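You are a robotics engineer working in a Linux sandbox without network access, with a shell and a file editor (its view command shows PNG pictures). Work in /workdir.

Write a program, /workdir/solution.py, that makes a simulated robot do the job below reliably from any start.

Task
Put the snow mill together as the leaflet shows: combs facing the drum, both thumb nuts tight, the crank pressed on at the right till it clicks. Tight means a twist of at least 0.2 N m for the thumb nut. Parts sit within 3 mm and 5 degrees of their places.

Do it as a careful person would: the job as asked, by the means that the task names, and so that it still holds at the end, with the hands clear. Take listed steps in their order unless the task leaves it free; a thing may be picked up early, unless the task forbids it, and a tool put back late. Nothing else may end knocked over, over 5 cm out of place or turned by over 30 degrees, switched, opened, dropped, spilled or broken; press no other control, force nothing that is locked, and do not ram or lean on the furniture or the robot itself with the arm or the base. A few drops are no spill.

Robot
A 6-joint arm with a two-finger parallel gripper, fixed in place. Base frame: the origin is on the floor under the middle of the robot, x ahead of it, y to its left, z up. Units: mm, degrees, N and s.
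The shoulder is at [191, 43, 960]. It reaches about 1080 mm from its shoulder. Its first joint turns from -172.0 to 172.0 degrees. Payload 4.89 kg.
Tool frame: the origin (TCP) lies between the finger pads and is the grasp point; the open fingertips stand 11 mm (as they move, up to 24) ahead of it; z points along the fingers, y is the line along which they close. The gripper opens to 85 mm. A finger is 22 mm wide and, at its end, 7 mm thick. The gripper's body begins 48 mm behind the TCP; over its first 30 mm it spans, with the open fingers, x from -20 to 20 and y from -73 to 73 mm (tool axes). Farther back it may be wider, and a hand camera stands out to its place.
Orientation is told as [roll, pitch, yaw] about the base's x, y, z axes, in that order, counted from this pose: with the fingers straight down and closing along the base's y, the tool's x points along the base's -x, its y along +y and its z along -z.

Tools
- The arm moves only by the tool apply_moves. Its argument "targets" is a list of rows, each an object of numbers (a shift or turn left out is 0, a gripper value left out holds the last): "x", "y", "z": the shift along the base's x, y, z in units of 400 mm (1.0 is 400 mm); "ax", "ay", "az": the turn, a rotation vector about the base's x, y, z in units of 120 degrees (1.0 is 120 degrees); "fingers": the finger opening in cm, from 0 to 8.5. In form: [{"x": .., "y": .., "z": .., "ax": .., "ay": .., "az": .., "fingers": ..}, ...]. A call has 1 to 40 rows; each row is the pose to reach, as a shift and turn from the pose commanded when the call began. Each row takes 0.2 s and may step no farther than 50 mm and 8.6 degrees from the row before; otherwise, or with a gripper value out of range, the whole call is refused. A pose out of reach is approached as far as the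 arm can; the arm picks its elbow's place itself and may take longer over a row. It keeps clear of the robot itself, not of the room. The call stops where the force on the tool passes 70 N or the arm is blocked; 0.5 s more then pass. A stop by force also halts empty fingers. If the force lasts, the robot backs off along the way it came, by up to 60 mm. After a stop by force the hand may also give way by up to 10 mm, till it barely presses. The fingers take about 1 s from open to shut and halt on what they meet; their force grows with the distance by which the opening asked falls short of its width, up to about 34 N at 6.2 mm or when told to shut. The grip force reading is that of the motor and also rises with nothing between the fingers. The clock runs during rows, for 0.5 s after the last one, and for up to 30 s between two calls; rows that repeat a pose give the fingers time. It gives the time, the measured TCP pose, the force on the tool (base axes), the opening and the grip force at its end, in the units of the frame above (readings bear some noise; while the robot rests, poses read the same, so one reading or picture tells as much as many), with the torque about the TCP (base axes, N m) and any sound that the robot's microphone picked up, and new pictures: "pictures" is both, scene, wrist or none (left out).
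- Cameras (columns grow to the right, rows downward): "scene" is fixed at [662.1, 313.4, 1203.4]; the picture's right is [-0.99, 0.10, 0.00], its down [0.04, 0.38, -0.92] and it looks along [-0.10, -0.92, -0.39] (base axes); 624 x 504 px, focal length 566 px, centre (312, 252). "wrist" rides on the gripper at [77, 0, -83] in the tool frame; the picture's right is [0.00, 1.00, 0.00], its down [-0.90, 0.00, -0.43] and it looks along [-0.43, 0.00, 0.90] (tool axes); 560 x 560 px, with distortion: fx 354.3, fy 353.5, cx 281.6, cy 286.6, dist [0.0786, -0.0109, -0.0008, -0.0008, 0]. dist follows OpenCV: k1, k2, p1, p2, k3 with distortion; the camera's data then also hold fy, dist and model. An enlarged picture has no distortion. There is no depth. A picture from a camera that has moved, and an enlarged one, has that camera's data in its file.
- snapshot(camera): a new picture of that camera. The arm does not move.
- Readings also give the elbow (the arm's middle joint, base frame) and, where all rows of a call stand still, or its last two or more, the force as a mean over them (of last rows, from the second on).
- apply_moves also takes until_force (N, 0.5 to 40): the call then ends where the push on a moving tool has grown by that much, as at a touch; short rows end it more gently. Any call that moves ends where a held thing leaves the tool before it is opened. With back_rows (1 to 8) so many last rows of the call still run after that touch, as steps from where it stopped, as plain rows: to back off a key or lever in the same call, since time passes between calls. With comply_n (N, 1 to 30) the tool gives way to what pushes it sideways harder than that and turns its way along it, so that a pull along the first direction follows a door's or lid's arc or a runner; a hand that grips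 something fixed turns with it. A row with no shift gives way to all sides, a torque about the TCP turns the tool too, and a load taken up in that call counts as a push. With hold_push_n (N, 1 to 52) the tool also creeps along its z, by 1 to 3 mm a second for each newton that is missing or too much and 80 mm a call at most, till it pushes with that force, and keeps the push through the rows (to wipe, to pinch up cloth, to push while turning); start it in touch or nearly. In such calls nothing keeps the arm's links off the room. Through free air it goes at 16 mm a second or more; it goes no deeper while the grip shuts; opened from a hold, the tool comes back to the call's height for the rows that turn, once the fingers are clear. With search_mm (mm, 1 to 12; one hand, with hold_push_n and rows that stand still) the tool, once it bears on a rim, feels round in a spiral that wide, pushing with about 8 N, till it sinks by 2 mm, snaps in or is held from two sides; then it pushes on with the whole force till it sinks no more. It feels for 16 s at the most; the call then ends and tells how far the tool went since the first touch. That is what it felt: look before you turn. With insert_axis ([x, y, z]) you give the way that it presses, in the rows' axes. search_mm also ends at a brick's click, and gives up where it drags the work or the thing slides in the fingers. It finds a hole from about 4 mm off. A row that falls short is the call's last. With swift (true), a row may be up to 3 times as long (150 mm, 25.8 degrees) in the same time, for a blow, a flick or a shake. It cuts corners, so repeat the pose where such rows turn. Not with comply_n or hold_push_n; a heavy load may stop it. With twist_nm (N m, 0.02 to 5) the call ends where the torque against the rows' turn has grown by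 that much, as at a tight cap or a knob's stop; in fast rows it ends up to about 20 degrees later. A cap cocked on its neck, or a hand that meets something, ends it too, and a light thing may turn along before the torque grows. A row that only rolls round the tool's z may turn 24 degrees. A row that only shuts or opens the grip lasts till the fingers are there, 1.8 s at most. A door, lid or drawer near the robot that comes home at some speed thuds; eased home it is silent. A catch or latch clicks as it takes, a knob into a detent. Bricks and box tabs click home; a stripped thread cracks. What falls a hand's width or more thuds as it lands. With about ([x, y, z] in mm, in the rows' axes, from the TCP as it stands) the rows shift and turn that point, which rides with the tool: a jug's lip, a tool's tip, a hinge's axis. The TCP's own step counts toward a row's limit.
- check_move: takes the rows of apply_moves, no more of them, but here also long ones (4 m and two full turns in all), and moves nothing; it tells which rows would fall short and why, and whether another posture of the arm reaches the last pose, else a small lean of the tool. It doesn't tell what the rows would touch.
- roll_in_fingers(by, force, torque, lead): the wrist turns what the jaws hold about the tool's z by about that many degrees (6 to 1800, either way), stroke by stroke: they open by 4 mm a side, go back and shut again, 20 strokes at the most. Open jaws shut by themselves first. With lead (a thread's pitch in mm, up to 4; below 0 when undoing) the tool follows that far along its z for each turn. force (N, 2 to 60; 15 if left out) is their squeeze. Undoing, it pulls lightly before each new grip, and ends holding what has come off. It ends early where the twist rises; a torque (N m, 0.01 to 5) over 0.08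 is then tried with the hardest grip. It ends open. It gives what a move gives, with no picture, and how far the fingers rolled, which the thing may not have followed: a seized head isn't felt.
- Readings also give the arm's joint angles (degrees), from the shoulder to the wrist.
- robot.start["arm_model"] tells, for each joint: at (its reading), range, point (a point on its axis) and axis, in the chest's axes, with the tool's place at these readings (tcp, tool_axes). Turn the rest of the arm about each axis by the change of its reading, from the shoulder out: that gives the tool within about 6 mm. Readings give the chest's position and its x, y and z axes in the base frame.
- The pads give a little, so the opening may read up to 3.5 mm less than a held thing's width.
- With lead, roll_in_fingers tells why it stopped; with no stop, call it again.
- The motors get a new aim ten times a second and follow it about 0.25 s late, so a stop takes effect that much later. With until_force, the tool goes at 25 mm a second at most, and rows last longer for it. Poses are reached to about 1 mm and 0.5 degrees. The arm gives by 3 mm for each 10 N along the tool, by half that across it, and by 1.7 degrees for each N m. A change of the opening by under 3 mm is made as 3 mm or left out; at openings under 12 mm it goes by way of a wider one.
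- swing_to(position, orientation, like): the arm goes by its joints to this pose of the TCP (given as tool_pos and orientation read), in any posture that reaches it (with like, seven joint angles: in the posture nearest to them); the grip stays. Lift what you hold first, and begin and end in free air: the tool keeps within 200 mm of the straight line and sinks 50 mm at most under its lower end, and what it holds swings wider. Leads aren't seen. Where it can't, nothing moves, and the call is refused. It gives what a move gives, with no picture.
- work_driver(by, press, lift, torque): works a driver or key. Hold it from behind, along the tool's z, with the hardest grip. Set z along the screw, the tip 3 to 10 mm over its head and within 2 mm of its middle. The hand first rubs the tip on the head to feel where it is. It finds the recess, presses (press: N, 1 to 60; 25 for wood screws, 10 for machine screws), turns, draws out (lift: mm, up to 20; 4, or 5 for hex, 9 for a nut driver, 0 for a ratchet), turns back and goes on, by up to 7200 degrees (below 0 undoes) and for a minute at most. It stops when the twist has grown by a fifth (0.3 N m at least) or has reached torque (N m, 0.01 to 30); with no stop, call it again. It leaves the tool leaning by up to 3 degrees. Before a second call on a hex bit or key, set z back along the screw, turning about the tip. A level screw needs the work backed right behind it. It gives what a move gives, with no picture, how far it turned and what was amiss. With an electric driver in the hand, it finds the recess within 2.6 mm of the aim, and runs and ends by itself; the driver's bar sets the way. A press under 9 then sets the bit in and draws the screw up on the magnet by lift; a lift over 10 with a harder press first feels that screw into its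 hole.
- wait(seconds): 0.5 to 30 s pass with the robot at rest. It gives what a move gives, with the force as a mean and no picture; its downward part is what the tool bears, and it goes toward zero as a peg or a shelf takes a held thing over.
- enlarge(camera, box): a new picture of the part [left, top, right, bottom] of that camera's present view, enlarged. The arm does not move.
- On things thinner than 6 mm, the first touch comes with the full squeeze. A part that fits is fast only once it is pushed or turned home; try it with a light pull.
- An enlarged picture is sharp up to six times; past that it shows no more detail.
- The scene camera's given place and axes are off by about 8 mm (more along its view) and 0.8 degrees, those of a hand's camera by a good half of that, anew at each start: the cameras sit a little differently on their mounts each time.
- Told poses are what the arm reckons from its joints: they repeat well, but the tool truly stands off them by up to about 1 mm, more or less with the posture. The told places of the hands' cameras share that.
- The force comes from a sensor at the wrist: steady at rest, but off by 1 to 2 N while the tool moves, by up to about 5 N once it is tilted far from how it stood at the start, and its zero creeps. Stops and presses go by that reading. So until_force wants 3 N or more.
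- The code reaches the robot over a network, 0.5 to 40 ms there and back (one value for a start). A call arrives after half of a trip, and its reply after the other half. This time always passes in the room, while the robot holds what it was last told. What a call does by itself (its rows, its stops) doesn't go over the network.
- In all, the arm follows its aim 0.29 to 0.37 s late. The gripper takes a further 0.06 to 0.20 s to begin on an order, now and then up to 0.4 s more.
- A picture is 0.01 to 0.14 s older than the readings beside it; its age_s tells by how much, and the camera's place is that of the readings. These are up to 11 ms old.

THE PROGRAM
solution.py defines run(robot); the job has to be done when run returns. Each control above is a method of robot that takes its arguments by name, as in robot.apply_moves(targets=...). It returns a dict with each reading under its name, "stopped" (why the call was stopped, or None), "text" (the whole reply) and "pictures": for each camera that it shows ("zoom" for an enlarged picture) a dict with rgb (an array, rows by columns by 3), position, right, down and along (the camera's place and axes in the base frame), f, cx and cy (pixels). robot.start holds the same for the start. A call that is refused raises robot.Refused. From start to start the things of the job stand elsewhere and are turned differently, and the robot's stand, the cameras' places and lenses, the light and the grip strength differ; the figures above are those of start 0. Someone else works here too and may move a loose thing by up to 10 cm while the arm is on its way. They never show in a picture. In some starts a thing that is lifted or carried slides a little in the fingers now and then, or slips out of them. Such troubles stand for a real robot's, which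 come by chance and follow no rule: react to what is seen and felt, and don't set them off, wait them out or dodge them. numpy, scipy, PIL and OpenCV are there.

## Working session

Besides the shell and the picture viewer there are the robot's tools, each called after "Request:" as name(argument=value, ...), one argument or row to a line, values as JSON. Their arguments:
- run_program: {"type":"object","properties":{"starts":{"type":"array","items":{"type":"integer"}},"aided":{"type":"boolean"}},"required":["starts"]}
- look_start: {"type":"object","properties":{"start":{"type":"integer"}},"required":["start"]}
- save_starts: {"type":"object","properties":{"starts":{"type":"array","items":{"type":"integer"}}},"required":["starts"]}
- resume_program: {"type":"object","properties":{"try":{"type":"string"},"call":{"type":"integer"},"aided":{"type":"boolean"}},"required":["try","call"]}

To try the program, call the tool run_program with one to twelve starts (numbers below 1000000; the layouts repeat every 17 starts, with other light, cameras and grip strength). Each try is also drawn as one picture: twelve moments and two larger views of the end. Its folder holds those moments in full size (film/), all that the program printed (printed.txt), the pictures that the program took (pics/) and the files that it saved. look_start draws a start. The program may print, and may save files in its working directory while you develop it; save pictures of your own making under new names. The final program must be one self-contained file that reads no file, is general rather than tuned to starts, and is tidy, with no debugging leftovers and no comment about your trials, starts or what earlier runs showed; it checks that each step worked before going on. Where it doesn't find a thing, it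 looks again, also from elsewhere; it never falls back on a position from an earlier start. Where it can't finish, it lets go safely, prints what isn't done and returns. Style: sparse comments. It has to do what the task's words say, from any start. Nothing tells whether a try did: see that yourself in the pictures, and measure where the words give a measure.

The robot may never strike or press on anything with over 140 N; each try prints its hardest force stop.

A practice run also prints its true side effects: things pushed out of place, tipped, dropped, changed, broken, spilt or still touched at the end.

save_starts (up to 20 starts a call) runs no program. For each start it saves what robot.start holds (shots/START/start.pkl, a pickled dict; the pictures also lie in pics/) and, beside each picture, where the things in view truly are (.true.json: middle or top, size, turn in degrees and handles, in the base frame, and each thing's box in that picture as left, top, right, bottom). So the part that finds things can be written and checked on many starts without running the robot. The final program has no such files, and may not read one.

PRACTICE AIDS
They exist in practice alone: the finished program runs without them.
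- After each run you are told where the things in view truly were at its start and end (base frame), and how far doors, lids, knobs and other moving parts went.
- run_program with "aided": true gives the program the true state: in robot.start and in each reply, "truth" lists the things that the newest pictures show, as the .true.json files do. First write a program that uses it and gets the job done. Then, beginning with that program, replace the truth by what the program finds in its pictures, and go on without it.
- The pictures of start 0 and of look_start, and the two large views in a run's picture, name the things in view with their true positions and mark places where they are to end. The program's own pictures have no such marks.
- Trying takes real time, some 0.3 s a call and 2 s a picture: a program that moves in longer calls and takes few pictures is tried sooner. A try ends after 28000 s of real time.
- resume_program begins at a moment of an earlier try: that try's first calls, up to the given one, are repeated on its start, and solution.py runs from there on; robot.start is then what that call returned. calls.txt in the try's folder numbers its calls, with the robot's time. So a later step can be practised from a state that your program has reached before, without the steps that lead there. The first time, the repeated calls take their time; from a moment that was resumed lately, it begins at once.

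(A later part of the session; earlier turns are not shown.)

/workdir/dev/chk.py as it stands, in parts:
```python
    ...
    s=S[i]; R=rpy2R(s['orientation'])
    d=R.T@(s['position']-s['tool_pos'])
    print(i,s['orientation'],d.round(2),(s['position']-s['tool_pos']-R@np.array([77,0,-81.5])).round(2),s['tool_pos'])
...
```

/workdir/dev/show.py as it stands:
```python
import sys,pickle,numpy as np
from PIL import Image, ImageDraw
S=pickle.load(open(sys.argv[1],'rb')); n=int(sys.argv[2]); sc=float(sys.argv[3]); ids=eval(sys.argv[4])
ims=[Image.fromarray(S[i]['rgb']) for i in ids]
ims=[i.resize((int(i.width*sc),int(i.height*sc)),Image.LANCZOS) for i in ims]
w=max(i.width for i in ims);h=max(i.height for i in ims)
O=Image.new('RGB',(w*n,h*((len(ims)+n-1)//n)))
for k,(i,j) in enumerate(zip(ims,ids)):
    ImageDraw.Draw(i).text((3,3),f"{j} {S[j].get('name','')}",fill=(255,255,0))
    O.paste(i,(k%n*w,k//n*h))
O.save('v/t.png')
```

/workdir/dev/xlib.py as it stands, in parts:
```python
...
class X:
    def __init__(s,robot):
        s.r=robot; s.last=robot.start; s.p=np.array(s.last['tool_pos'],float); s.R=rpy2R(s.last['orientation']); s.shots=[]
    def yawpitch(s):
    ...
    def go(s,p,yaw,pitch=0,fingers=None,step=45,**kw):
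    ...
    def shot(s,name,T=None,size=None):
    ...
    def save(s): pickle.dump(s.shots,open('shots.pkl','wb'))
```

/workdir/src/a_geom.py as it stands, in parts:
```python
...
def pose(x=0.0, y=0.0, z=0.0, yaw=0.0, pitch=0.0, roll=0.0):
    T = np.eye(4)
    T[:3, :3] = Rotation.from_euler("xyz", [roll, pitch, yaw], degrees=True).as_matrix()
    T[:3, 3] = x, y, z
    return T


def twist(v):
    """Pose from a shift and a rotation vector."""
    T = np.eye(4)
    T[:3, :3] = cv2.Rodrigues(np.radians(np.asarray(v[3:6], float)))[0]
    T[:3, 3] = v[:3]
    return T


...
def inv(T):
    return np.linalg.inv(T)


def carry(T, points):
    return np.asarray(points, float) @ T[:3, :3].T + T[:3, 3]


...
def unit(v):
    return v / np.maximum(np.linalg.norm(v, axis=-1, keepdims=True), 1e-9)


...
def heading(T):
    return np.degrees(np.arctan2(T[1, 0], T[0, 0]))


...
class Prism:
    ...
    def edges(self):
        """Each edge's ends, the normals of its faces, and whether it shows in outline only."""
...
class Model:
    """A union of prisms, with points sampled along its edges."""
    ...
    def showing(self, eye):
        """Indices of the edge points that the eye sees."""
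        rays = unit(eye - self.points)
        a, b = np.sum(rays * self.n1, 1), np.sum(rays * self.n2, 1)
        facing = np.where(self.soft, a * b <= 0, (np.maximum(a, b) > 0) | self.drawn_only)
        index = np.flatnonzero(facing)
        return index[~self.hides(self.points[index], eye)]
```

```bash
cd /workdir; cat > dev/meas.py <<'E'
import sys,pickle; sys.path.insert(0,'/workdir/src'); sys.path.insert(0,'/workdir/dev')
from a_geom import *
from xlib import rpy2R
from PIL import Image, ImageDraw
np.set_printoptions(suppress=True,linewidth=170,precision=2)
MOUNT=np.eye(4); MOUNT[:3,:3]=np.array([[0,1,0],[-.9026,0,-.4305],[-.4305,0,.9026]]).T; MOUNT[:3,3]=77,0,-81.6
class V:
    def __init__(s,p,fromtool=False):
        s.rgb=p['rgb']; s.f,s.cx,s.cy=p['f'],p['cx'],p['cy']
        T=np.eye(4); T[:3,:3]=Rotation.from_matrix(np.c_[p['right'],p['down'],p['along']]).as_matrix(); T[:3,3]=p['position']; s.T=T
        if fromtool: T[:3,3]=np.array(p['tool_pos'])+T[:3,:3]@MOUNT[:3,:3].T@MOUNT[:3,3]
        s.img=cv2.GaussianBlur(s.rgb.astype(np.float32),(0,0),0.7)
        s.fs=1.0
    def proj(s,q): return q[:,:2]/q[:,2:]*s.f*s.fs+[s.cx-.5,s.cy-.5]
def measure(v,u,n,R):
    t=np.c_[-n[:,1],n[:,0]]; s=np.arange(-R-2,R+2.01,0.5)
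    P=u[:,None,None]+s[None,:,None,None]*n[:,None,None]+np.array([-2,-1,0,1,2])[None,None,:,None]*t[:,None,None]
    P=P.reshape(len(u),-1,2).astype(np.float32)
    I=cv2.remap(v.img,P[...,0],P[...,1],cv2.INTER_LINEAR,borderMode=cv2.BORDER_REPLICATE).reshape(len(u),len(s),5,3).mean(2)
    g=np.linalg.norm(I[:,2:]-I[:,:-2],axis=2); s=s[1:-1]
    pk=(g[:,1:-1]>=g[:,2:])&(g[:,1:-1]>g[:,:-2])
    sc=pk*(g[:,1:-1]/(g[:,1:-1]+8))*np.exp(-.5*(s[1:-1]/(R*.6))**2)*(g[:,1:-1]>2.5)
    k=sc.argmax(1)+1; i=np.arange(len(u)); a,b,c=g[i,k-1],g[i,k],g[i,k+1]
    return s[k]+.25*(a-c)/np.minimum(a-2*b+c,-1e-6), (sc.max(1)>0)*b/(b+8)
def pts(prisms,counts=None,step=1.5):
    out=[];cs=[];k=0
    for p in prisms:
        for a,b,n1,n2,soft in p.edges() if p.drawn else ():
            c=counts[k] if counts else max(1,int(np.linalg.norm(b-a)/step)); k+=1; cs.append(c)
            out.append(a+((np.arange(c)+.5)/c)[:,None]*(b-a))
    return np.vstack(out),cs
def fit(views,build,D,free,P,pfree,cam,camfree=False,radii=(12,8,5,3,2,2),vs=0.4,step=1.5,verbose=True):
    D=dict(D); nv=len(views); off=np.zeros((nv,6)); P=P.copy(); cam=cam.copy()
    for R in radii:
        M=Model(build(**D),step); p0,cs=pts(build(**D),step=step); p0=p0[M.kept]
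        dp=[(pts(build(**{**D,k:D[k]+.01}),cs)[0][M.kept]-p0)/.01 for k in free]
        nx=len(free)+6+7+6*nv; Js=[];rs=[];ws=[]
        for j,v in enumerate(views):
            v.fs=1+cam[6]/100
            def C(dP=np.zeros(6),dc=np.zeros(6),do=np.zeros(6)): return inv(v.T@twist(off[j]+do)@twist(cam[:6]+dc))@P@twist(dP)
            A=C(); idx=M.showing(inv(A)[:3,3]); q=carry(A,M.points[idx]); u=v.proj(q)
            t=v.proj(carry(A,M.points[idx]+.1*M.tangents[idx]))-u
            ok=(u>4).all(1)&(u<v.rgb.shape[1::-1]-np.array(5)).all(1)&(np.linalg.norm(t,axis=1)>.02*v.f/q[:,2])
            idx,u,t=idx[ok],u[ok],unit(t[ok]); n=np.c_[-t[:,1],t[:,0]]
            r,w=measure(v,u,n,R); J=np.zeros((len(u),nx)); X=M.points[idx]
            d=lambda uu:np.sum((uu-u)*n,1)/.01
            for k in range(len(free)): J[:,k]=d(v.proj(carry(A,X+.01*dp[k][idx])))
            o=len(free)
            for k in range(6):
                e=np.eye(6)[k]*.01
                J[:,o+k]=d(v.proj(carry(C(dP=e),X))); J[:,o+6+k]=d(v.proj(carry(C(dc=e),X))); J[:,o+13+6*j+k]=d(v.proj(carry(C(do=e),X)))
            J[:,o+12]=np.sum((u-[v.cx,v.cy])*n,1)/100
            Js.append(J);rs.append(r);ws.append(w); v.last=(u,n,r,w,idx)
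        J,r,w=np.vstack(Js),np.concatenate(rs),np.concatenate(ws)
        sig=np.r_[[3.]*len(free),[5. if k in pfree else 1e-4 for k in range(6)],[5,5,5,1,1,1,.5 if camfree==2 else 1e-4] if camfree else [1e-4]*7,np.tile([vs]*3+[vs/8]*3,nv)]
        x0=np.r_[np.zeros(len(free)+6),cam if camfree else cam*0,off.ravel()]
        x=np.zeros(nx)
        for it in range(8):
            e=r-J@x; c=max(.7,R/(2+it)); W=w/(1+(e/c)**2)**2*.2
            H=J.T@(J*W[:,None])+np.diag(sig**-2.); x=np.linalg.solve(H,J.T@(W*r)-x0/sig**2)
        o=len(free)
        for k,nm in enumerate(free): D[nm]+=x[k]
        P=P@twist(x[o:o+6]); cam+=x[o+6:o+13]; off+=x[o+13:].reshape(-1,6)
    sd=np.sqrt(np.diag(np.linalg.inv(H)))
    if verbose:
        print('inl %.2f'%np.mean((np.abs(e)<1)&(w>0)),'med %.2f'%np.median(np.abs(e[w>0])),'pose',P[:3,3],Rotation.from_matrix(P[:3,:3]).as_euler('xyz',degrees=True),'cam',cam,'offrms',np.sqrt((off**2).mean(0)))
        print(', '.join(f'{k}={D[k]:.2f}'+('' if sd[i]<.2 else f'(±{sd[i]:.1f})') for i,k in enumerate(free)))
    return D,P,cam,off
def overlay(views,n=3,sc=1.0,fn='/workdir/v/t.png'):
    ims=[]
    for v in views:
        im=cv2.resize(v.rgb,None,fx=sc,fy=sc,interpolation=cv2.INTER_AREA); u,nn,r,w,_=v.last
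        for a,b,c in zip(u,r,w): cv2.circle(im,tuple(int(k) for k in ((a+.5)*sc-.5)*16),14,(0,255,0) if abs(b)<1 and c>0 else (255,0,0),-1,cv2.LINE_AA,4)
        ims.append(cv2.copyMakeBorder(im,0,int(570*sc)-im.shape[0],0,int(570*sc)-im.shape[1],0))
    while len(ims)%n: ims.append(ims[0]*0)
    Image.fromarray(np.vstack([np.hstack(ims[i:i+n]) for i in range(0,len(ims),n)])).save(fn)
def tri(obs,cam,P):
    A=np.zeros((3,3));b=np.zeros(3);L=[]
    for v,(x,y) in obs:
        T=inv(P)@v.T@twist(cam[:6]); d=unit(T[:3,:3]@[(x-v.cx)/v.f,(y-v.cy)/v.f,1]); Q=np.eye(3)-np.outer(d,d); A+=Q;b+=Q@T[:3,3]; L.append((Q,T[:3,3]))
    p=np.linalg.solve(A,b); return p,max(np.linalg.norm(Q@(p-c)) for Q,c in L)
def onplane(v,xy,cam,P,axis,val):
    T=inv(P)@v.T@twist(cam[:6]); d=T[:3,:3]@[(xy[0]-v.cx)/v.f,(xy[1]-v.cy)/v.f,1]; return T[:3,3]+d*(val-T[axis,3])/d[axis]
E
cat > dev/m1.py <<'E'
from meas import *
from scipy.optimize import least_squares
S=pickle.load(open('/workdir/dev/s6.pkl','rb')); W=[V(s) for s in S]
def o(i,x,y): return W[i],(x-560*(i%3),y-560*(i//3))
pts_={
'FR':[o(0,360,77),o(1,635,197),o(2,1187,226),o(3,41,988),o(4,631,930),o(5,1496,844),o(6,372,1215),o(8,1600,1482)],
'FL':[o(0,359,388),o(1,946,197),o(2,1512,226),o(6,357,1498),o(8,1289,1482)],
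'BR':[o(0,84,77),o(1,635,472),o(2,1226,429),o(5,1166,844),o(6,61,1215),o(8,1605,1204)],
'BL':[o(0,85,387),o(1,946,472),o(2,1496,429),o(6,102,1497),o(8,1286,1205),o(7,620,1357)],
'stud':[o(0,471,352),o(1,911,85),o(2,1481,155),o(6,459,1495),o(8,1329,1590)],
'plFR':[o(0,428,106),o(1,664,133),o(8,1578,1526)],
'plFL':[o(0,428,396),o(1,954,133),o(4,1081,603),o(6,429,1394),o(8,1287,1527)],
'railR':[o(0,383,133),o(1,691,176),o(3,61,790),o(5,1533,709),o(6,400,1190)],
'slotRF':[o(0,261,105),o(5,1378,740),o(6,260,1184),o(8,1568,1379)],
'legR':[o(3,66,638),o(4,672,608)],
'earFL':[o(0,494,384),o(1,943,65),o(8,1297,1609),o(6,481,1494)],
}
def res(x): return np.concatenate([[tri(ob,x,np.eye(4))[1] for ob in pts_.values()],x/np.array([10,10,10,1,1,1])])
cam=least_squares(res,np.zeros(6)).x; print(cam)
Q={k:tri(ob,cam,np.eye(4)) for k,ob in pts_.items()}
c=np.mean([Q[k][0] for k in('FR','FL','BR','BL')],0); d=Q['FR'][0]+Q['BR'][0]-Q['FL'][0]-Q['BL'][0]
P=pose(c[0],c[1],740,np.degrees(np.arctan2(d[1],d[0]))); print(c,heading(P))
for k,ob in pts_.items(): print(k,*tri(ob,cam,P))
E
cd dev; python3 m1.py
```

```text
[ 1.32  1.96  0.03  0.27 -0.16 -0.14]
[ 343.04 -589.78  858.76] 135.15378392035348
FR [ 52.54 -46.17 118.98] 0.7608935517058414
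FL [-52.31 -46.41 118.62] 0.8514059262110945
BR [ 52.35  46.17 119.05] 0.7526530142692082
BL [-52.57  46.41 118.41] 1.0567325681042734
stud [-38.36 -79.01 134.67] 0.7208730980724333
plFR [ 75.86 -95.25   0.2 ] 0.780701626152326
plFL [-74.75 -95.27   1.84] 0.4736860829814552
railR [ 46.49 -62.22  64.78] 0.5574635046758705
slotRF [ 51.9  -12.52  81.74] 1.961019114484625
legR [ 54.45 -49.18   4.79] 0.17054378840158627
earFL [-51.22 -91.97 117.19] 0.8873396077278578
```

```bash
cd /workdir/dev; cat > m2.py <<'E'
from meas import *
S=pickle.load(open('/workdir/dev/s6.pkl','rb'))
def mill(ox,oy,ix,iy,top,tz,sw,sz,px,py0,py1,pt,lx0,lx1,ly0,ly1,lz,rw,ry0,ry1,rz,ex0,ex1,ey,ez,sx,sy,sr,st,rx0,rx1,ry,rz0,rz1,by):
    L=[box(-px,px,-py0,py1,0,pt),box(-lx0,lx0,by,ly1,pt,lz)]
    for s in (1,-1):
        L+=[box(-ix,ix,s*iy,s*oy,tz,top),box(s*ix,s*ox,-oy,oy,tz,sz),box(s*lx0,s*lx1,-ly0,ly1,pt,lz),box(s*ex0,s*ex1,s*oy,s*ey,ez,top),rod(sr,top,st,(s*sx,s*sy)),box(s*rx0,s*rx1,-ry,by,rz0,rz1)]
        for t in (1,-1): L+=[box(s*ix,s*ox,t*sw,t*oy,sz,top),box(s*(ix-rw),s*ix,t*ry0,t*ry1,tz,rz)]
    return L
D=dict(ox=52.3,oy=46.2,ix=40.3,iy=34.2,top=119,tz=72,sw=12.3,sz=83,px=75,py0=95,py1=65,pt=4,lx0=48,lx1=56,ly0=49,ly1=52,lz=72,rw=4,ry0=26,ry1=30,rz=113,ex0=26,ex1=51.5,ey=92,ez=108,sx=38.5,sy=79,sr=3,st=134,rx0=42,rx1=48,ry=62,rz0=61,rz1=65,by=46)
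if __name__=='__main__':
  for ft in (False,True):
    W=[V(s,ft) for s in S[:11]]
    P=pose(343,-589.8,740,135.15); cam=np.array([1.32,1.96,0.03,0.27,-0.16,-0.14,0])
    D1,P,cam,off=fit(W,mill,D,[],P,[0,1,2,5],cam,True,radii=(8,5,3))
    D1,P,cam,off=fit(W,mill,D1,[k for k in D if k!='top'],P,[0,1,2,5],cam,2,radii=(10,8,6,5,3,2,2,2),vs=1)
    print(off)
  pickle.dump((D1,P,cam),open('mill.pkl','wb'))
  overlay(W[:9])
E
time python3 m2.py
```

```text
inl 0.49 med 0.93 pose [ 342.93 -589.78  740.27] [  0.    -0.   135.39] cam [ 0.37  2.68  0.57  0.42  0.05 -0.32 -0.  ] offrms [0.14 0.15 0.27 0.02 0.02 0.02]

inl 0.73 med 0.41 pose [ 343.08 -589.76  739.78] [  0.    -0.   134.99] cam [ 1.29  2.3   0.39  0.39 -0.13  0.12 -0.21] offrms [0.17 0.18 0.31 0.05 0.07 0.05]
ox=52.63, oy=46.53, ix=40.61, iy=34.25, tz=69.00, sw=12.78, sz=82.67, px=75.28, py0=94.80(±0.3), py1=64.04, pt=3.91(±0.3), lx0=46.90, lx1=54.41, ly0=50.12, ly1=50.01, lz=70.48(±0.2), rw=3.94, ry0=24.91, ry1=28.73, rz=115.85, ex0=25.84, ex1=51.32, ey=91.45(±0.3), ez=108.77, sx=38.49, sy=79.49(±0.2), sr=2.61, st=134.53, rx0=41.58, rx1=46.54, ry=62.30(±0.3), rz0=64.46(±0.2), rz1=64.47(±0.2), by=45.14
[[ 0.11 -0.3   0.21 -0.12 -0.    0.03]
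 [-0.21  0.03  0.25  0.06  0.12  0.07]
 [-0.03  0.15 -0.39  0.01  0.05  0.05]
 [ 0.32 -0.14 -0.26  0.06 -0.04 -0.03]
 [ 0.05 -0.18  0.33  0.01  0.08  0.08]
 [-0.08  0.18 -0.02 -0.01 -0.02 -0.04]
 [-0.08  0.26 -0.13  0.01 -0.05 -0.01]
 [-0.23 -0.21  0.56 -0.08 -0.   -0.03]
 [ 0.3   0.01  0.02 -0.01 -0.17 -0.02]
 [-0.05  0.16 -0.02  0.01  0.04 -0.05]
 [-0.05  0.14 -0.54  0.06  0.   -0.06]]
inl 0.49 med 0.91 pose [ 342.65 -590.17  740.73] [  0.    -0.   135.24] cam [ 1.03  2.94  0.29  0.46 -0.09 -0.16 -0.  ] offrms [0.13 0.19 0.24 0.02 0.02 0.01]

inl 0.73 med 0.41 pose [ 343.39 -590.28  740.27] [  0.    -0.   135.02] cam [ 1.2   2.81  6.29  0.4  -0.11  0.1  -0.15] offrms [0.21 0.22 0.34 0.06 0.07 0.05]
ox=51.26, oy=45.31, ix=39.55, iy=33.36, tz=70.30, sw=12.45, sz=83.57, px=73.24(±0.2), py0=92.31(±0.3), py1=62.38(±0.2), pt=6.94(±0.3), lx0=45.67, lx1=53.04, ly0=48.78, ly1=48.74, lz=70.44(±0.2), rw=3.84, ry0=24.26, ry1=27.98, rz=115.93, ex0=25.12, ex1=49.98, ey=89.03(±0.3), ez=109.11, sx=37.80, sy=77.35(±0.2), sr=2.84, st=133.58, rx0=40.51, rx1=45.34, ry=60.62(±0.3), rz0=65.82(±0.2), rz1=65.84(±0.2), by=43.91
[[-0.01 -0.38 -0.03 -0.13 -0.01  0.02]
 [-0.25  0.33 -0.11  0.06  0.12  0.07]
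 [ 0.02 -0.12 -0.49  0.01  0.05  0.06]
 [ 0.32  0.39 -0.39  0.04 -0.05 -0.02]
 [ 0.15  0.21  0.18 -0.03  0.06  0.07]
 [-0.13 -0.14  0.16  0.   -0.01 -0.03]
 [-0.07  0.15  0.24  0.02 -0.04 -0.  ]
 [-0.18 -0.16  0.76 -0.06  0.01 -0.03]
 [ 0.45 -0.06 -0.16 -0.01 -0.17 -0.03]
 [-0.19 -0.1   0.29  0.01  0.05 -0.04]
 [-0.08 -0.   -0.2   0.09  0.01 -0.06]]
real	0m15.165s
user	0m21.262s
sys	0m0.349s
```

View /workdir/v/t.png

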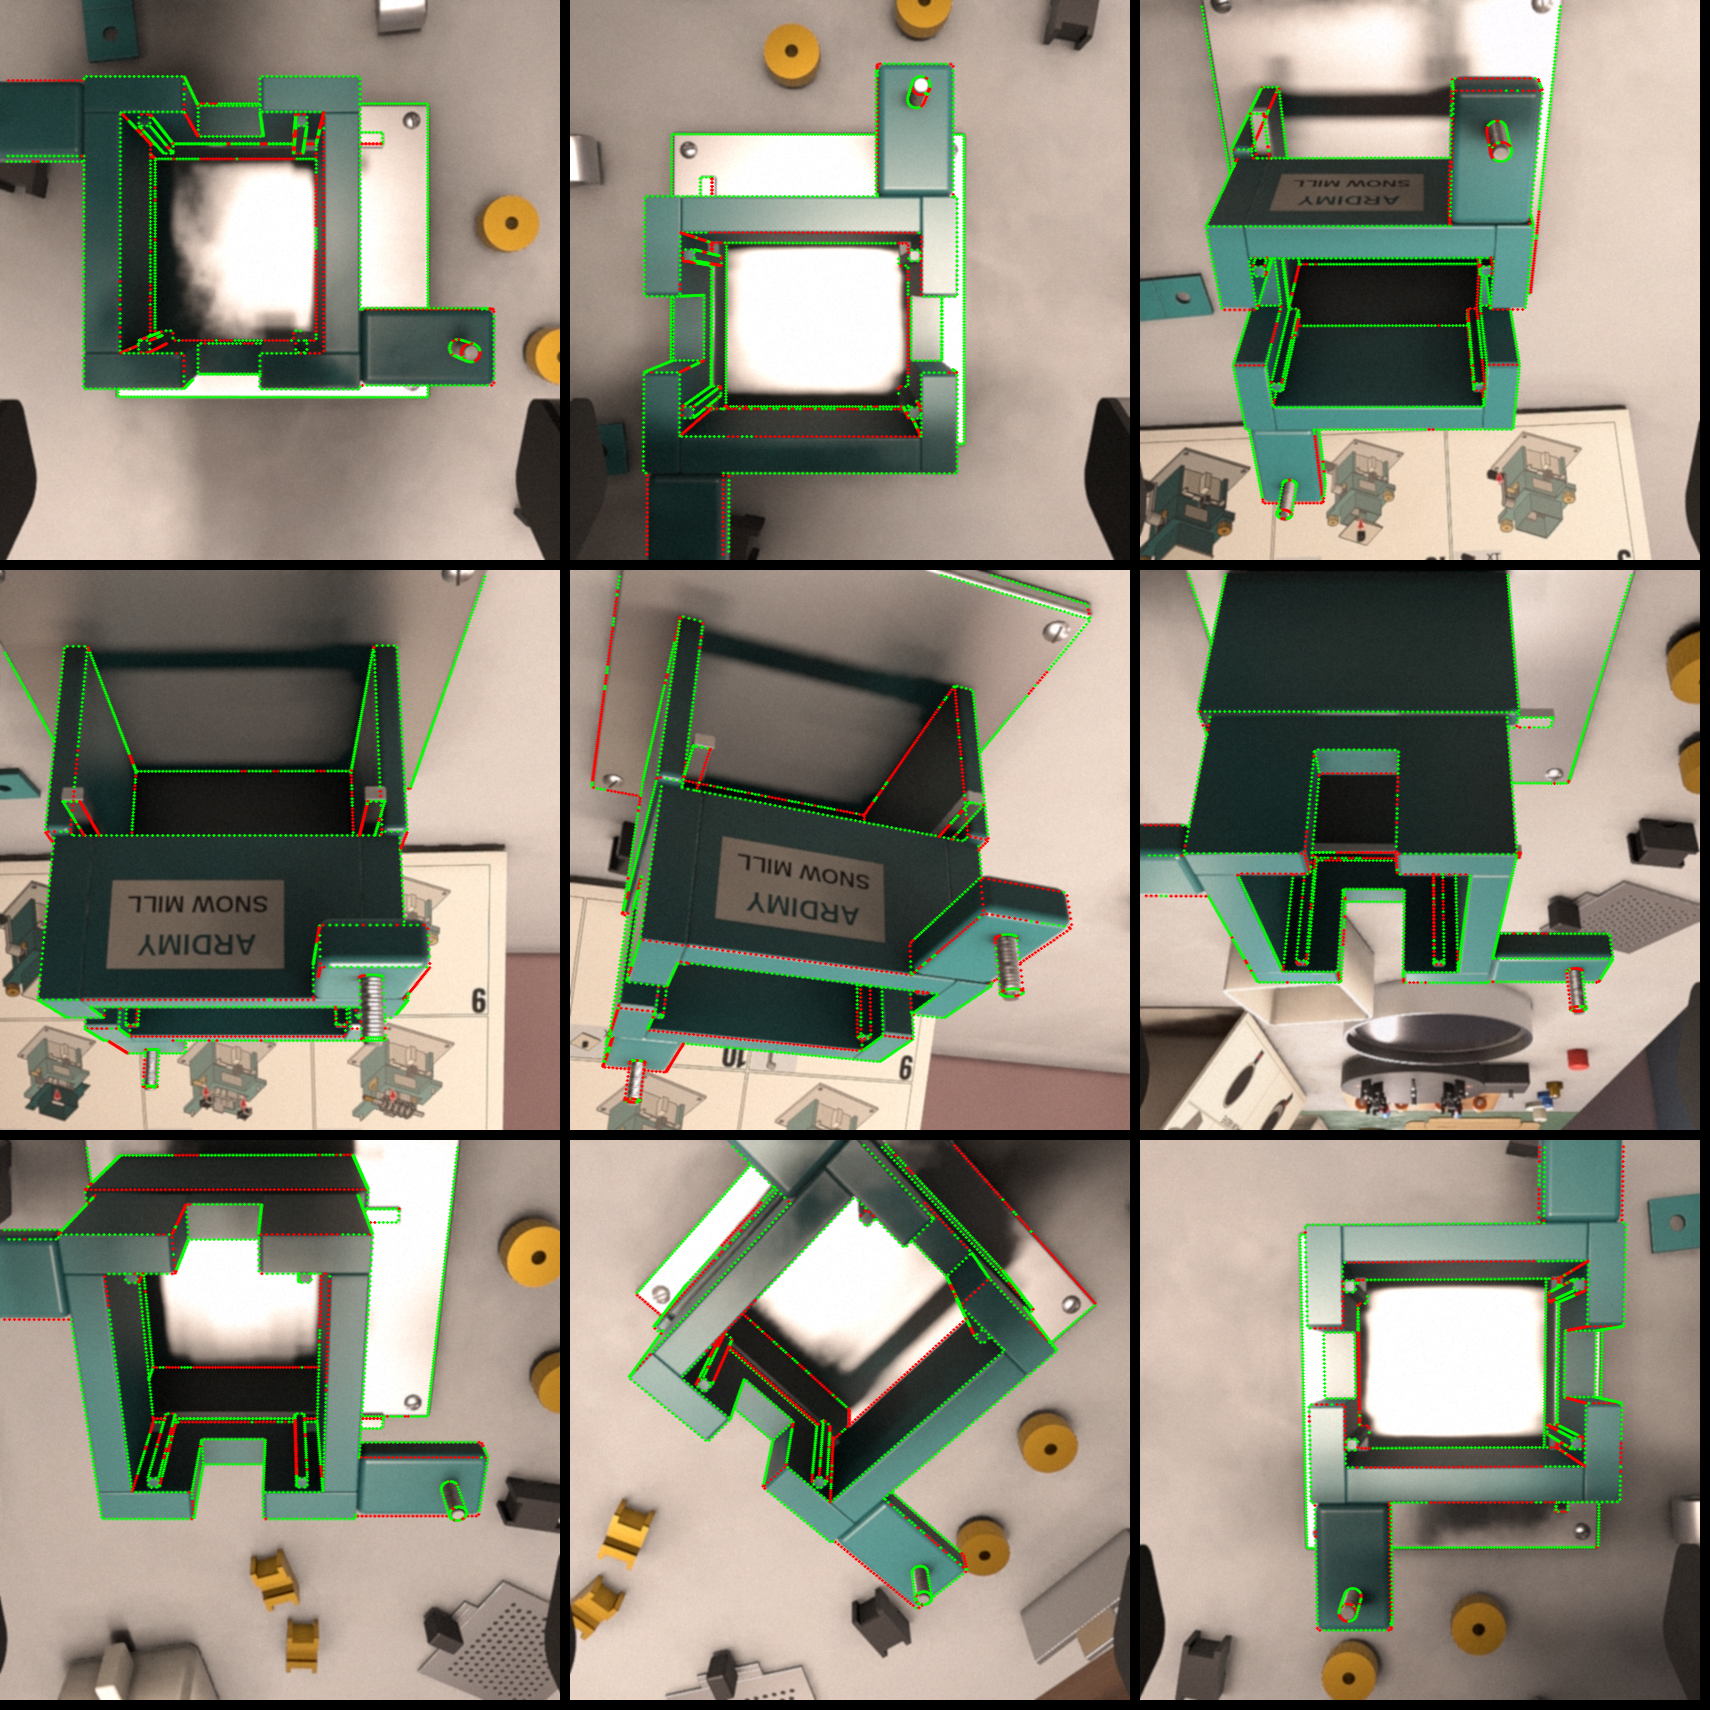

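```bash
cd /workdir; cat dev/xlib.py > solution.py; cat >> solution.py <<'E'
def run(robot):
    x=X(robot)
    T=np.array([343,-590,859.])
    for yaw in (-45,-135,-225,45):
        for h,back in ((45,0),(130,10),(260,50)):
            d=np.array([np.cos(np.radians(yaw)),np.sin(np.radians(yaw)),0])
            x.go(T-d*back+[0,0,h],yaw); x.last=robot.wait(seconds=0.7)
            x.shot('mill',T,190)
    x.go([520,-330,1000],-90)
    for w in (85,70,55,40,27,19,10,3,0):
        x.go(x.p,-90,fingers=w); x.last=robot.wait(seconds=1.0)
        r=robot.enlarge(camera='wrist',box=[281-int(w*1.7+110),560-2*int(w*.3+110),281+int(w*1.7+110),560]); p=r['pictures']['zoom']; p.update(name='f%d'%w,width=x.last['width'],tool_pos=x.last['tool_pos'],orientation=x.last['orientation']); x.shots.append(p)
        print(w,x.last['width'],x.last['grip_force'],p['rgb'].shape,x.last['tool_pos'])
    c=robot.start['pictures']['scene']
    for yaw,w in ((-90,85),(-90,25),(0,25)):
        x.go([430,-450,900],yaw,fingers=w); x.last=robot.wait(seconds=1.0)
        q=np.array([c['right'],c['down'],c['along']])@(x.p+[0,0,70]-c['position']); u=c['cx']+c['f']*q[0]/q[2]; v=c['cy']+c['f']*q[1]/q[2]
        p=robot.enlarge(camera='scene',box=[int(u-105),int(v-85),int(u+105),int(v+85)])['pictures']['zoom']; p.update(name='g',tool_pos=x.last['tool_pos'],orientation=x.last['orientation']); x.shots.append(p)
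    x.save()
    for d in ([0,0,0],[0,0,0],[.3,0,0],[.3,0,0],[0,.3,0],[0,-.3,0],[-.6,0,0],[0,0,1],[0,0,-1],[20,0,0],[0,20,0],[0,0,20],[0,0,-20],[0,0,0]):
        r=x.go(x.p+d,0); a=np.array(r['tool_pos'])-x.p; r2=robot.wait(seconds=1); print(d,a.round(2),r['orientation'],(np.array(r2['tool_pos'])-x.p).round(2),r2['orientation'],r['force'],r2['mean force'])
E
```

```text
(no output)
```

Request:
run_program(
  starts=[15],
)

```text
start 15: the program ran to its end; ended at 118 s after 102 calls; force stops 0; side effects: none; picture: runs/007_start15/film.png
truly, at the start (base frame, mm): snow screen middle [626.0, -652.0, 751.0], turned -75.0 degrees; snow drawer middle [493.0, -840.0, 766.0], turned -122.0 degrees; brass bearing middle [483.0, -709.0, 748.0], turned -115.0 degrees; bearing keeper middle [543.0, -570.0, 750.0], turned 125.0 degrees; steel comb middle [521.0, -456.0, 770.0], turned -42.0 degrees; brass bearing middle [533.0, -736.0, 748.0], turned -136.0 degrees; bearing keeper middle [235.0, -636.0, 750.0], turned -145.0 degrees; steel comb middle [445.0, -397.0, 770.0], turned -91.0 degrees; toothed drum middle [346.0, -284.0, 773.0], turned 46.0 degrees; mill hopper middle [179.0, -482.0, 765.0], turned 51.0 degrees; hopper lid middle [213.0, -327.0, 756.0], turned 151.0 degrees; thumb nut middle [490.0, -517.0, 749.0], turned -164.0 degrees; thumb nut middle [427.0, -488.0, 749.0], turned 55.0 degrees; mill crank middle [300.0, -413.0, 751.0], turned 140.0 degrees; drum rest middle [353.0, -289.0, 757.0], turned 136.0 degrees
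truly, at the end (base frame, mm): snow screen middle [626.0, -652.0, 751.0], turned -75.0 degrees; snow drawer middle [493.0, -840.0, 766.0], turned -122.0 degrees; brass bearing middle [483.0, -709.0, 748.0], turned -115.0 degrees; bearing keeper middle [543.0, -570.0, 750.0], turned 125.0 degrees; steel comb middle [521.0, -456.0, 770.0], turned -42.0 degrees; brass bearing middle [533.0, -736.0, 748.0], turned -136.0 degrees; bearing keeper middle [235.0, -636.0, 750.0], turned -145.0 degrees; steel comb middle [445.0, -397.0, 770.0], turned -91.0 degrees; toothed drum middle [346.0, -284.0, 773.0], turned 46.0 degrees; mill hopper middle [179.0, -482.0, 765.0], turned 51.0 degrees; hopper lid middle [213.0, -327.0, 756.0], turned 151.0 degrees; thumb nut middle [490.0, -517.0, 749.0], turned -164.0 degrees; thumb nut middle [427.0, -488.0, 749.0], turned 55.0 degrees; mill crank middle [300.0, -413.0, 751.0], turned 140.0 degrees; drum rest middle [353.0, -289.0, 757.0], turned 136.0 degrees; leaflet middle [115.0, -728.0, 873.0], turned 139.0 degrees
85 85.1 0.0 (560, 560, 3) [520.3, -330.5, 1000.2]
70 70.4 0.1 (560, 560, 3) [520.3, -330.5, 1000.3]
55 55.2 0.0 (560, 560, 3) [520.3, -330.5, 1000.2]
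40 40.3 0.0 (560, 560, 3) [520.3, -330.5, 1000.3]
27 27.2 0.1 (560, 560, 3) [520.3, -330.5, 1000.3]
19 19.2 0.0 (560, 560, 3) [520.3, -330.5, 1000.2]
10 10.4 0.1 (560, 560, 3) [520.3, -330.5, 1000.3]
3 2.9 0.0 (560, 560, 3) [520.3, -330.5, 1000.3]
0 0.0 25.9 (560, 560, 3) [520.3, -330.5, 1000.3]
[0, 0, 0] [ 0.1 -0.2  0. ] [0.2, -0.1, -0.3] [ 0.1 -0.2  0. ] [0.2, -0.1, -0.3] [1.0, -0.1, 0.2] [0.41, -0.1, 0.12]
[0, 0, 0] [ 0.1 -0.2  0. ] [0.2, -0.1, -0.3] [ 0.1 -0.2  0. ] [0.2, -0.1, -0.3] [0.4, -0.2, 0.4] [0.42, -0.13, 0.14]
[0.3, 0, 0] [-0.2 -0.2  0. ] [0.2, -0.1, -0.3] [-0.2 -0.2  0. ] [0.2, -0.1, -0.3] [0.6, -0.3, 0.0] [0.45, -0.09, 0.16]
[0.3, 0, 0] [-0.5 -0.2  0. ] [0.2, -0.1, -0.3] [-0.5 -0.2  0. ] [0.2, -0.1, -0.3] [0.6, 0.0, 0.2] [0.46, -0.08, 0.18]
[0, 0.3, 0] [-0.5 -0.5  0. ] [0.2, -0.1, -0.3] [-0.5 -0.5  0. ] [0.2, -0.1, -0.3] [0.4, 0.2, -0.1] [0.49, -0.1, 0.16]
[0, -0.3, 0] [-0.5 -0.2  0. ] [0.2, -0.1, -0.3] [-0.5 -0.2  0. ] [0.2, -0.1, -0.3] [0.5, 0.1, 0.2] [0.52, -0.11, 0.15]
[-0.6, 0, 0] [ 0.1 -0.2  0. ] [0.2, -0.1, -0.3] [ 0.1 -0.2  0. ] [0.2, -0.1, -0.3] [0.6, 0.0, 0.4] [0.53, -0.11, 0.17]
[0, 0, 1] [ 0.  -0.3  0.1] [0.2, -0.1, -0.3] [ 0.  -0.3  0. ] [0.2, -0.1, -0.3] [0.5, 0.0, 0.2] [0.45, -0.11, 0.18]
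[0, 0, -1] [ 0.2 -0.4 -0.1] [0.2, -0.1, -0.3] [ 0.2 -0.4 -0.1] [0.2, -0.1, -0.3] [0.7, -0.4, 0.0] [0.34, -0.23, 0.21]
[20, 0, 0] [-0.4 -0.4 -0.1] [0.2, 0.0, -0.3] [-0.5 -0.6  0.1] [0.2, -0.1, -0.3] [0.0, -0.2, 0.0] [-0.22, -0.17, 0.09]
[0, 20, 0] [-0.1 -0.2  0.1] [0.1, -0.1, 0.0] [-0.1  0.   0.1] [0.1, -0.1, 0.2] [0.4, -0.4, 0.4] [0.28, -0.53, 0.3]
[0, 0, 20] [-0.3 -0.1 -0.4] [0.1, -0.2, 0.1] [-0.3 -0.1 -0.6] [0.1, -0.1, 0.1] [0.4, 0.0, -0.3] [0.13, -0.09, -0.17]
[0, 0, -20] [ 0.  -0.4  0.1] [0.2, -0.1, 0.1] [-0.1 -0.4  0. ] [0.1, -0.1, 0.1] [0.4, -0.4, 0.7] [0.4, -0.18, 0.72]
[0, 0, 0] [-0.1 -0.4  0. ] [0.1, -0.1, 0.1] [-0.1 -0.4  0. ] [0.1, -0.1, 0.1] [0.3, -0.1, 0.5] [0.39, -0.14, 0.73]
```

```bash
cd /workdir; cp runs/007_start15/shots.pkl dev/s7.pkl; python3 dev/show.py dev/s7.pkl 4 0.7 "[0,3,1,2,12,14,16,18,20,21,22,23]"; cd dev; cat > m3.py <<'E'
from m2 import *
S7=pickle.load(open('/workdir/dev/s7.pkl','rb'))
D1,P,cam=pickle.load(open('mill.pkl','rb'))
D=dict(ox=52.5, oy=46.4, ix=40.5, iy=34.2, tz=69.00, sw=12.7, sz=82.67, px=75, py0=94.80, py1=64.04, pt=3.91, lx0=46.90, lx1=54.41, ly0=50.12, ly1=50.01, lz=70.48, rw=3.94, ry0=24.91, ry1=28.73, rz=115.85, ex0=25.84, ex1=51.32, ey=91.45, ez=108.77, sx=38.49, sy=79.49, sr=3, st=134.53, rx0=41.58, rx1=46.54, ry=62.30, rz0=60, rz1=64.47, by=45.14,top=119)
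for ft in (False,True):
    W=[V(s,ft) for s in S[:11]+S7[:12]]
    P=pose(343,-589.8,740,135.0); cam=np.array([1.29,2.3,0.39,0.39,-0.13,0.12,0])
    D1,P,cam,off=fit(W,mill,D,[],P,[0,1,2,5],cam,True,radii=(8,5,3),vs=1)
    D1,P,cam,off=fit(W,mill,D1,[k for k in D if k!='top'],P,[0,1,2,5],cam,2,radii=(4,3,2,2,2),vs=1)
    print(np.array([v.T[:3,:3]@o[:3] for v,o in zip(W,off)])[11:].T)
E
python3 m3.py
```

```text
inl 0.71 med 0.50 pose [ 343.33 -589.58  740.03] [  0.    -0.   135.03] cam [ 1.4   2.96 -0.05  0.48 -0.15  0.06 -0.  ] offrms [0.34 0.41 0.87 0.07 0.07 0.03]

inl 0.73 med 0.44 pose [ 343.15 -589.54  739.56] [  0.     0.   134.96] cam [ 1.38  2.33  3.06  0.39 -0.17  0.1  -0.33] offrms [0.14 0.23 0.28 0.06 0.03 0.03]
ox=52.17, oy=46.06, ix=40.30, iy=34.01, tz=69.55, sw=12.71, sz=83.01, px=74.02(±0.2), py0=93.91(±0.3), py1=63.72(±0.2), pt=4.62(±0.4), lx0=46.79, lx1=53.86, ly0=49.61, ly1=49.45, lz=70.96(±0.2), rw=3.97, ry0=24.72, ry1=28.42, rz=115.83, ex0=25.98, ex1=50.71, ey=90.49(±0.3), ez=108.33, sx=38.26, sy=78.52(±0.2), sr=2.96, st=133.90, rx0=41.12, rx1=46.01, ry=62.20(±0.2), rz0=59.57(±0.3), rz1=65.25(±0.2), by=44.86
[[-0.06 -0.   -0.15 -0.06  0.07  0.46 -0.02 -0.04 -0.17 -0.23 -0.28  0.08]
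 [ 0.02 -0.18 -0.07  0.12  0.09 -0.23  0.05 -0.15  0.22 -0.16 -0.33  0.17]
 [-0.16  0.01  0.17 -0.02  0.    0.3  -0.36 -0.33  0.52 -0.19  0.03  0.87]]
inl 0.71 med 0.50 pose [ 343.04 -590.26  741.53] [  0.    -0.   135.03] cam [ 1.45  3.61 -1.12  0.48 -0.15  0.06 -0.  ] offrms [0.33 0.41 0.88 0.07 0.07 0.03]

inl 0.72 med 0.44 pose [ 342.87 -590.21  741.07] [  0.     0.   134.97] cam [ 1.44  2.99  1.98  0.39 -0.17  0.1  -0.33] offrms [0.13 0.25 0.29 0.06 0.03 0.03]
ox=52.17, oy=46.06, ix=40.30, iy=34.01, tz=69.54, sw=12.71, sz=83.00, px=74.02(±0.2), py0=93.91(±0.3), py1=63.71(±0.2), pt=4.64(±0.4), lx0=46.79, lx1=53.86, ly0=49.61, ly1=49.44, lz=70.93(±0.2), rw=3.97, ry0=24.72, ry1=28.42, rz=115.82, ex0=25.98, ex1=50.72, ey=90.49(±0.3), ez=108.31, sx=38.26, sy=78.52(±0.2), sr=2.96, st=133.89, rx0=41.11, rx1=46.00, ry=62.22(±0.2), rz0=59.57(±0.3), rz1=65.25(±0.2), by=44.86
[[ 0.05  0.1  -0.12  0.01  0.01  0.22  0.05  0.06 -0.13 -0.35 -0.41 -0.02]
 [-0.15  0.12  0.19 -0.12  0.02 -0.11  0.13  0.02  0.39 -0.26 -0.23  0.22]
 [-0.08  0.07  0.14 -0.2  -0.09  0.28 -0.23 -0.32  0.33 -0.3   0.01  0.89]]
```

View /workdir/v/t.png

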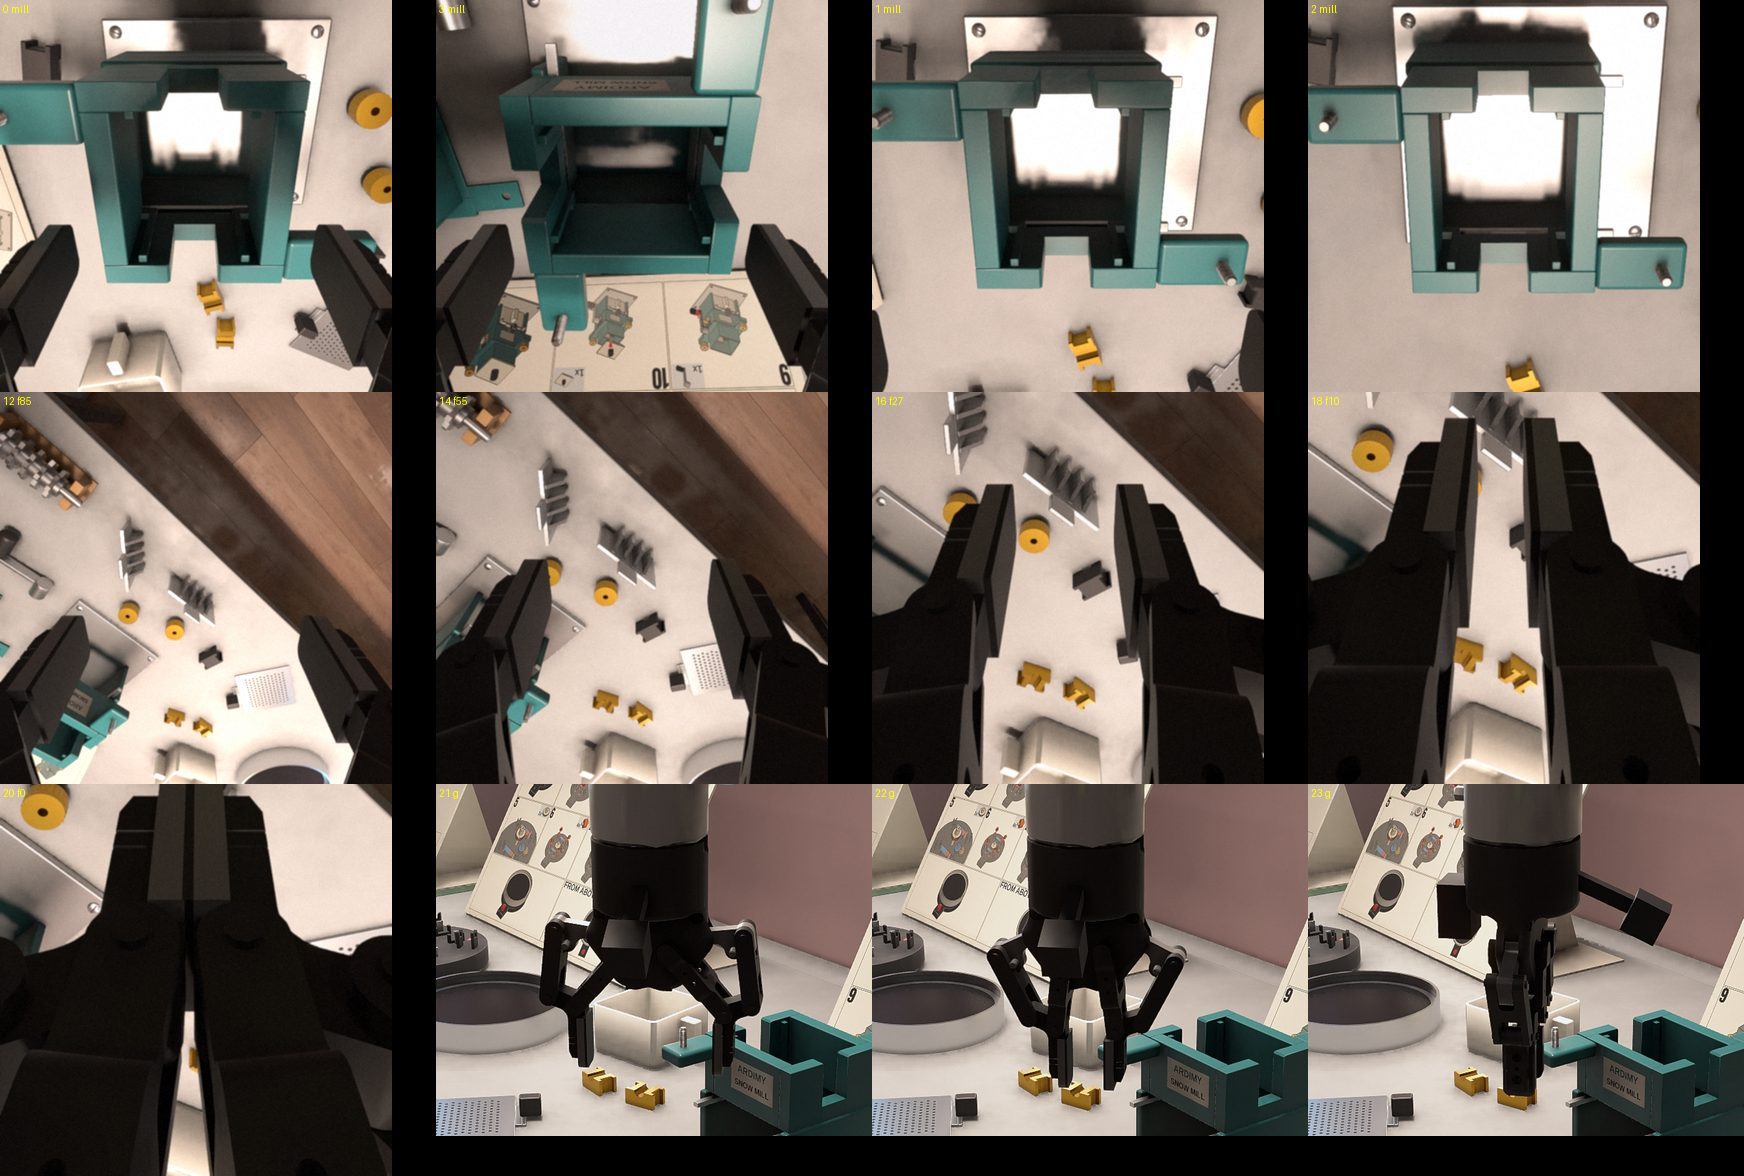

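```bash
cd /workdir/dev; sed -i 's/77,0,-81.6/77,0,-83/' meas.py; cat > m3.py <<'E'
from m2 import *
S7=pickle.load(open('/workdir/dev/s7.pkl','rb'))
D=dict(ox=52.17, oy=46.06, ix=40.30, iy=34.01, tz=69.54, sw=12.71, sz=83.00, px=74.02, py0=93.91, py1=63.71, pt=4.64, lx0=46.79, lx1=53.86, ly0=49.61, ly1=49.44, lz=70.93, rw=3.97, ry0=24.72, ry1=28.42, rz=115.82, ex0=25.98, ex1=50.72, ey=90.49, ez=108.31, sx=38.26, sy=78.52, sr=2.96, st=133.89, rx0=41.11, rx1=46.00, ry=62.22, rz0=59.57, rz1=65.25, by=44.86,top=119)
for ft,cf,dc in ((False,1,0),(True,1,0),(True,1,.5),(True,2,0)):
    W=[V(s,ft) for s in S[:11]+S7[:12]]
    for v in W: v.cx+=dc; v.cy+=dc
    P=pose(343,-589.8,740,135.0); cam=np.array([1.29,2.3,3,0.39,-0.13,0.12,0])
    D1,P,cam,off=fit(W,mill,D,[],P,[0,1,2,5],cam,True,radii=(8,5,3),vs=1,verbose=False)
    D1,P,cam,off=fit(W,mill,D1,[k for k in D if k!='top'],P,[0,1,2,5],cam,cf,radii=(4,3,2,2,2),vs=1)
    if ft and cf==1 and dc==0: pickle.dump((D1,P,cam),open('mill.pkl','wb'))
E
python3 m3.py
```

```text
inl 0.73 med 0.44 pose [ 343.18 -589.54  739.41] [ -0.     0.   134.96] cam [ 1.37  2.32  3.1   0.4  -0.17  0.11 -0.  ] offrms [0.13 0.22 0.28 0.06 0.03 0.03]
ox=52.01, oy=45.93, ix=40.17, iy=33.91, tz=69.71, sw=12.67, sz=83.12, px=73.72(±0.2), py0=93.57(±0.3), py1=63.47, pt=4.96(±0.3), lx0=46.63, lx1=53.64, ly0=49.46, ly1=49.31, lz=71.09(±0.2), rw=3.95, ry0=24.65, ry1=28.33, rz=115.84, ex0=25.90, ex1=50.57, ey=90.21(±0.2), ez=108.37, sx=38.16, sy=78.31(±0.2), sr=2.94, st=133.89, rx0=40.97, rx1=45.86, ry=62.09(±0.2), rz0=59.75(±0.3), rz1=65.44, by=44.68
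inl 0.73 med 0.44 pose [ 342.89 -590.21  741.02] [ -0.     0.   134.98] cam [ 1.41  2.39  3.17  0.4  -0.17  0.09 -0.  ] offrms [0.12 0.22 0.3  0.06 0.03 0.03]
ox=52.02, oy=45.93, ix=40.18, iy=33.91, tz=69.67, sw=12.67, sz=83.10, px=73.74(±0.2), py0=93.59(±0.3), py1=63.48, pt=4.90(±0.3), lx0=46.64, lx1=53.64, ly0=49.48, ly1=49.32, lz=71.05(±0.2), rw=3.95, ry0=24.65, ry1=28.34, rz=115.83, ex0=25.91, ex1=50.58, ey=90.22(±0.3), ez=108.37, sx=38.17, sy=78.33(±0.2), sr=2.95, st=133.85, rx0=40.98, rx1=45.86, ry=62.13(±0.2), rz0=59.73(±0.3), rz1=65.42, by=44.69
inl 0.73 med 0.44 pose [ 342.9  -590.21  741.07] [ -0.     0.   134.99] cam [ 1.41  2.43  3.12  0.36 -0.13  0.08 -0.  ] offrms [0.13 0.18 0.29 0.05 0.03 0.03]
ox=52.01, oy=45.93, ix=40.18, iy=33.91, tz=69.64, sw=12.67, sz=83.10, px=73.75(±0.2), py0=93.60(±0.3), py1=63.54, pt=4.78(±0.3), lx0=46.66, lx1=53.63, ly0=49.48, ly1=49.33, lz=71.06(±0.2), rw=3.96, ry0=24.65, ry1=28.34, rz=115.83, ex0=25.90, ex1=50.56, ey=90.23(±0.3), ez=108.37, sx=38.16, sy=78.32(±0.2), sr=2.95, st=133.83, rx0=40.96, rx1=45.87, ry=62.15(±0.2), rz0=59.75(±0.3), rz1=65.37, by=44.72
inl 0.73 med 0.44 pose [ 342.85 -590.21  741.27] [ -0.     0.   134.99] cam [ 1.42  2.45  2.93  0.39 -0.17  0.08 -0.41] offrms [0.13 0.22 0.31 0.06 0.03 0.03]
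ox=52.23, oy=46.12, ix=40.35, iy=34.05, tz=69.41, sw=12.72, sz=82.95, px=74.16(±0.2), py0=94.08(±0.3), py1=63.83, pt=4.38(±0.3), lx0=46.88, lx1=53.95, ly0=49.68, ly1=49.51, lz=70.86, rw=3.98, ry0=24.75, ry1=28.46, rz=115.81, ex0=26.02, ex1=50.78, ey=90.60(±0.2), ez=108.30, sx=38.32, sy=78.63(±0.2), sr=2.98, st=133.81, rx0=41.18, rx1=46.07, ry=62.46(±0.2), rz0=59.49(±0.3), rz1=65.16, by=44.96
```

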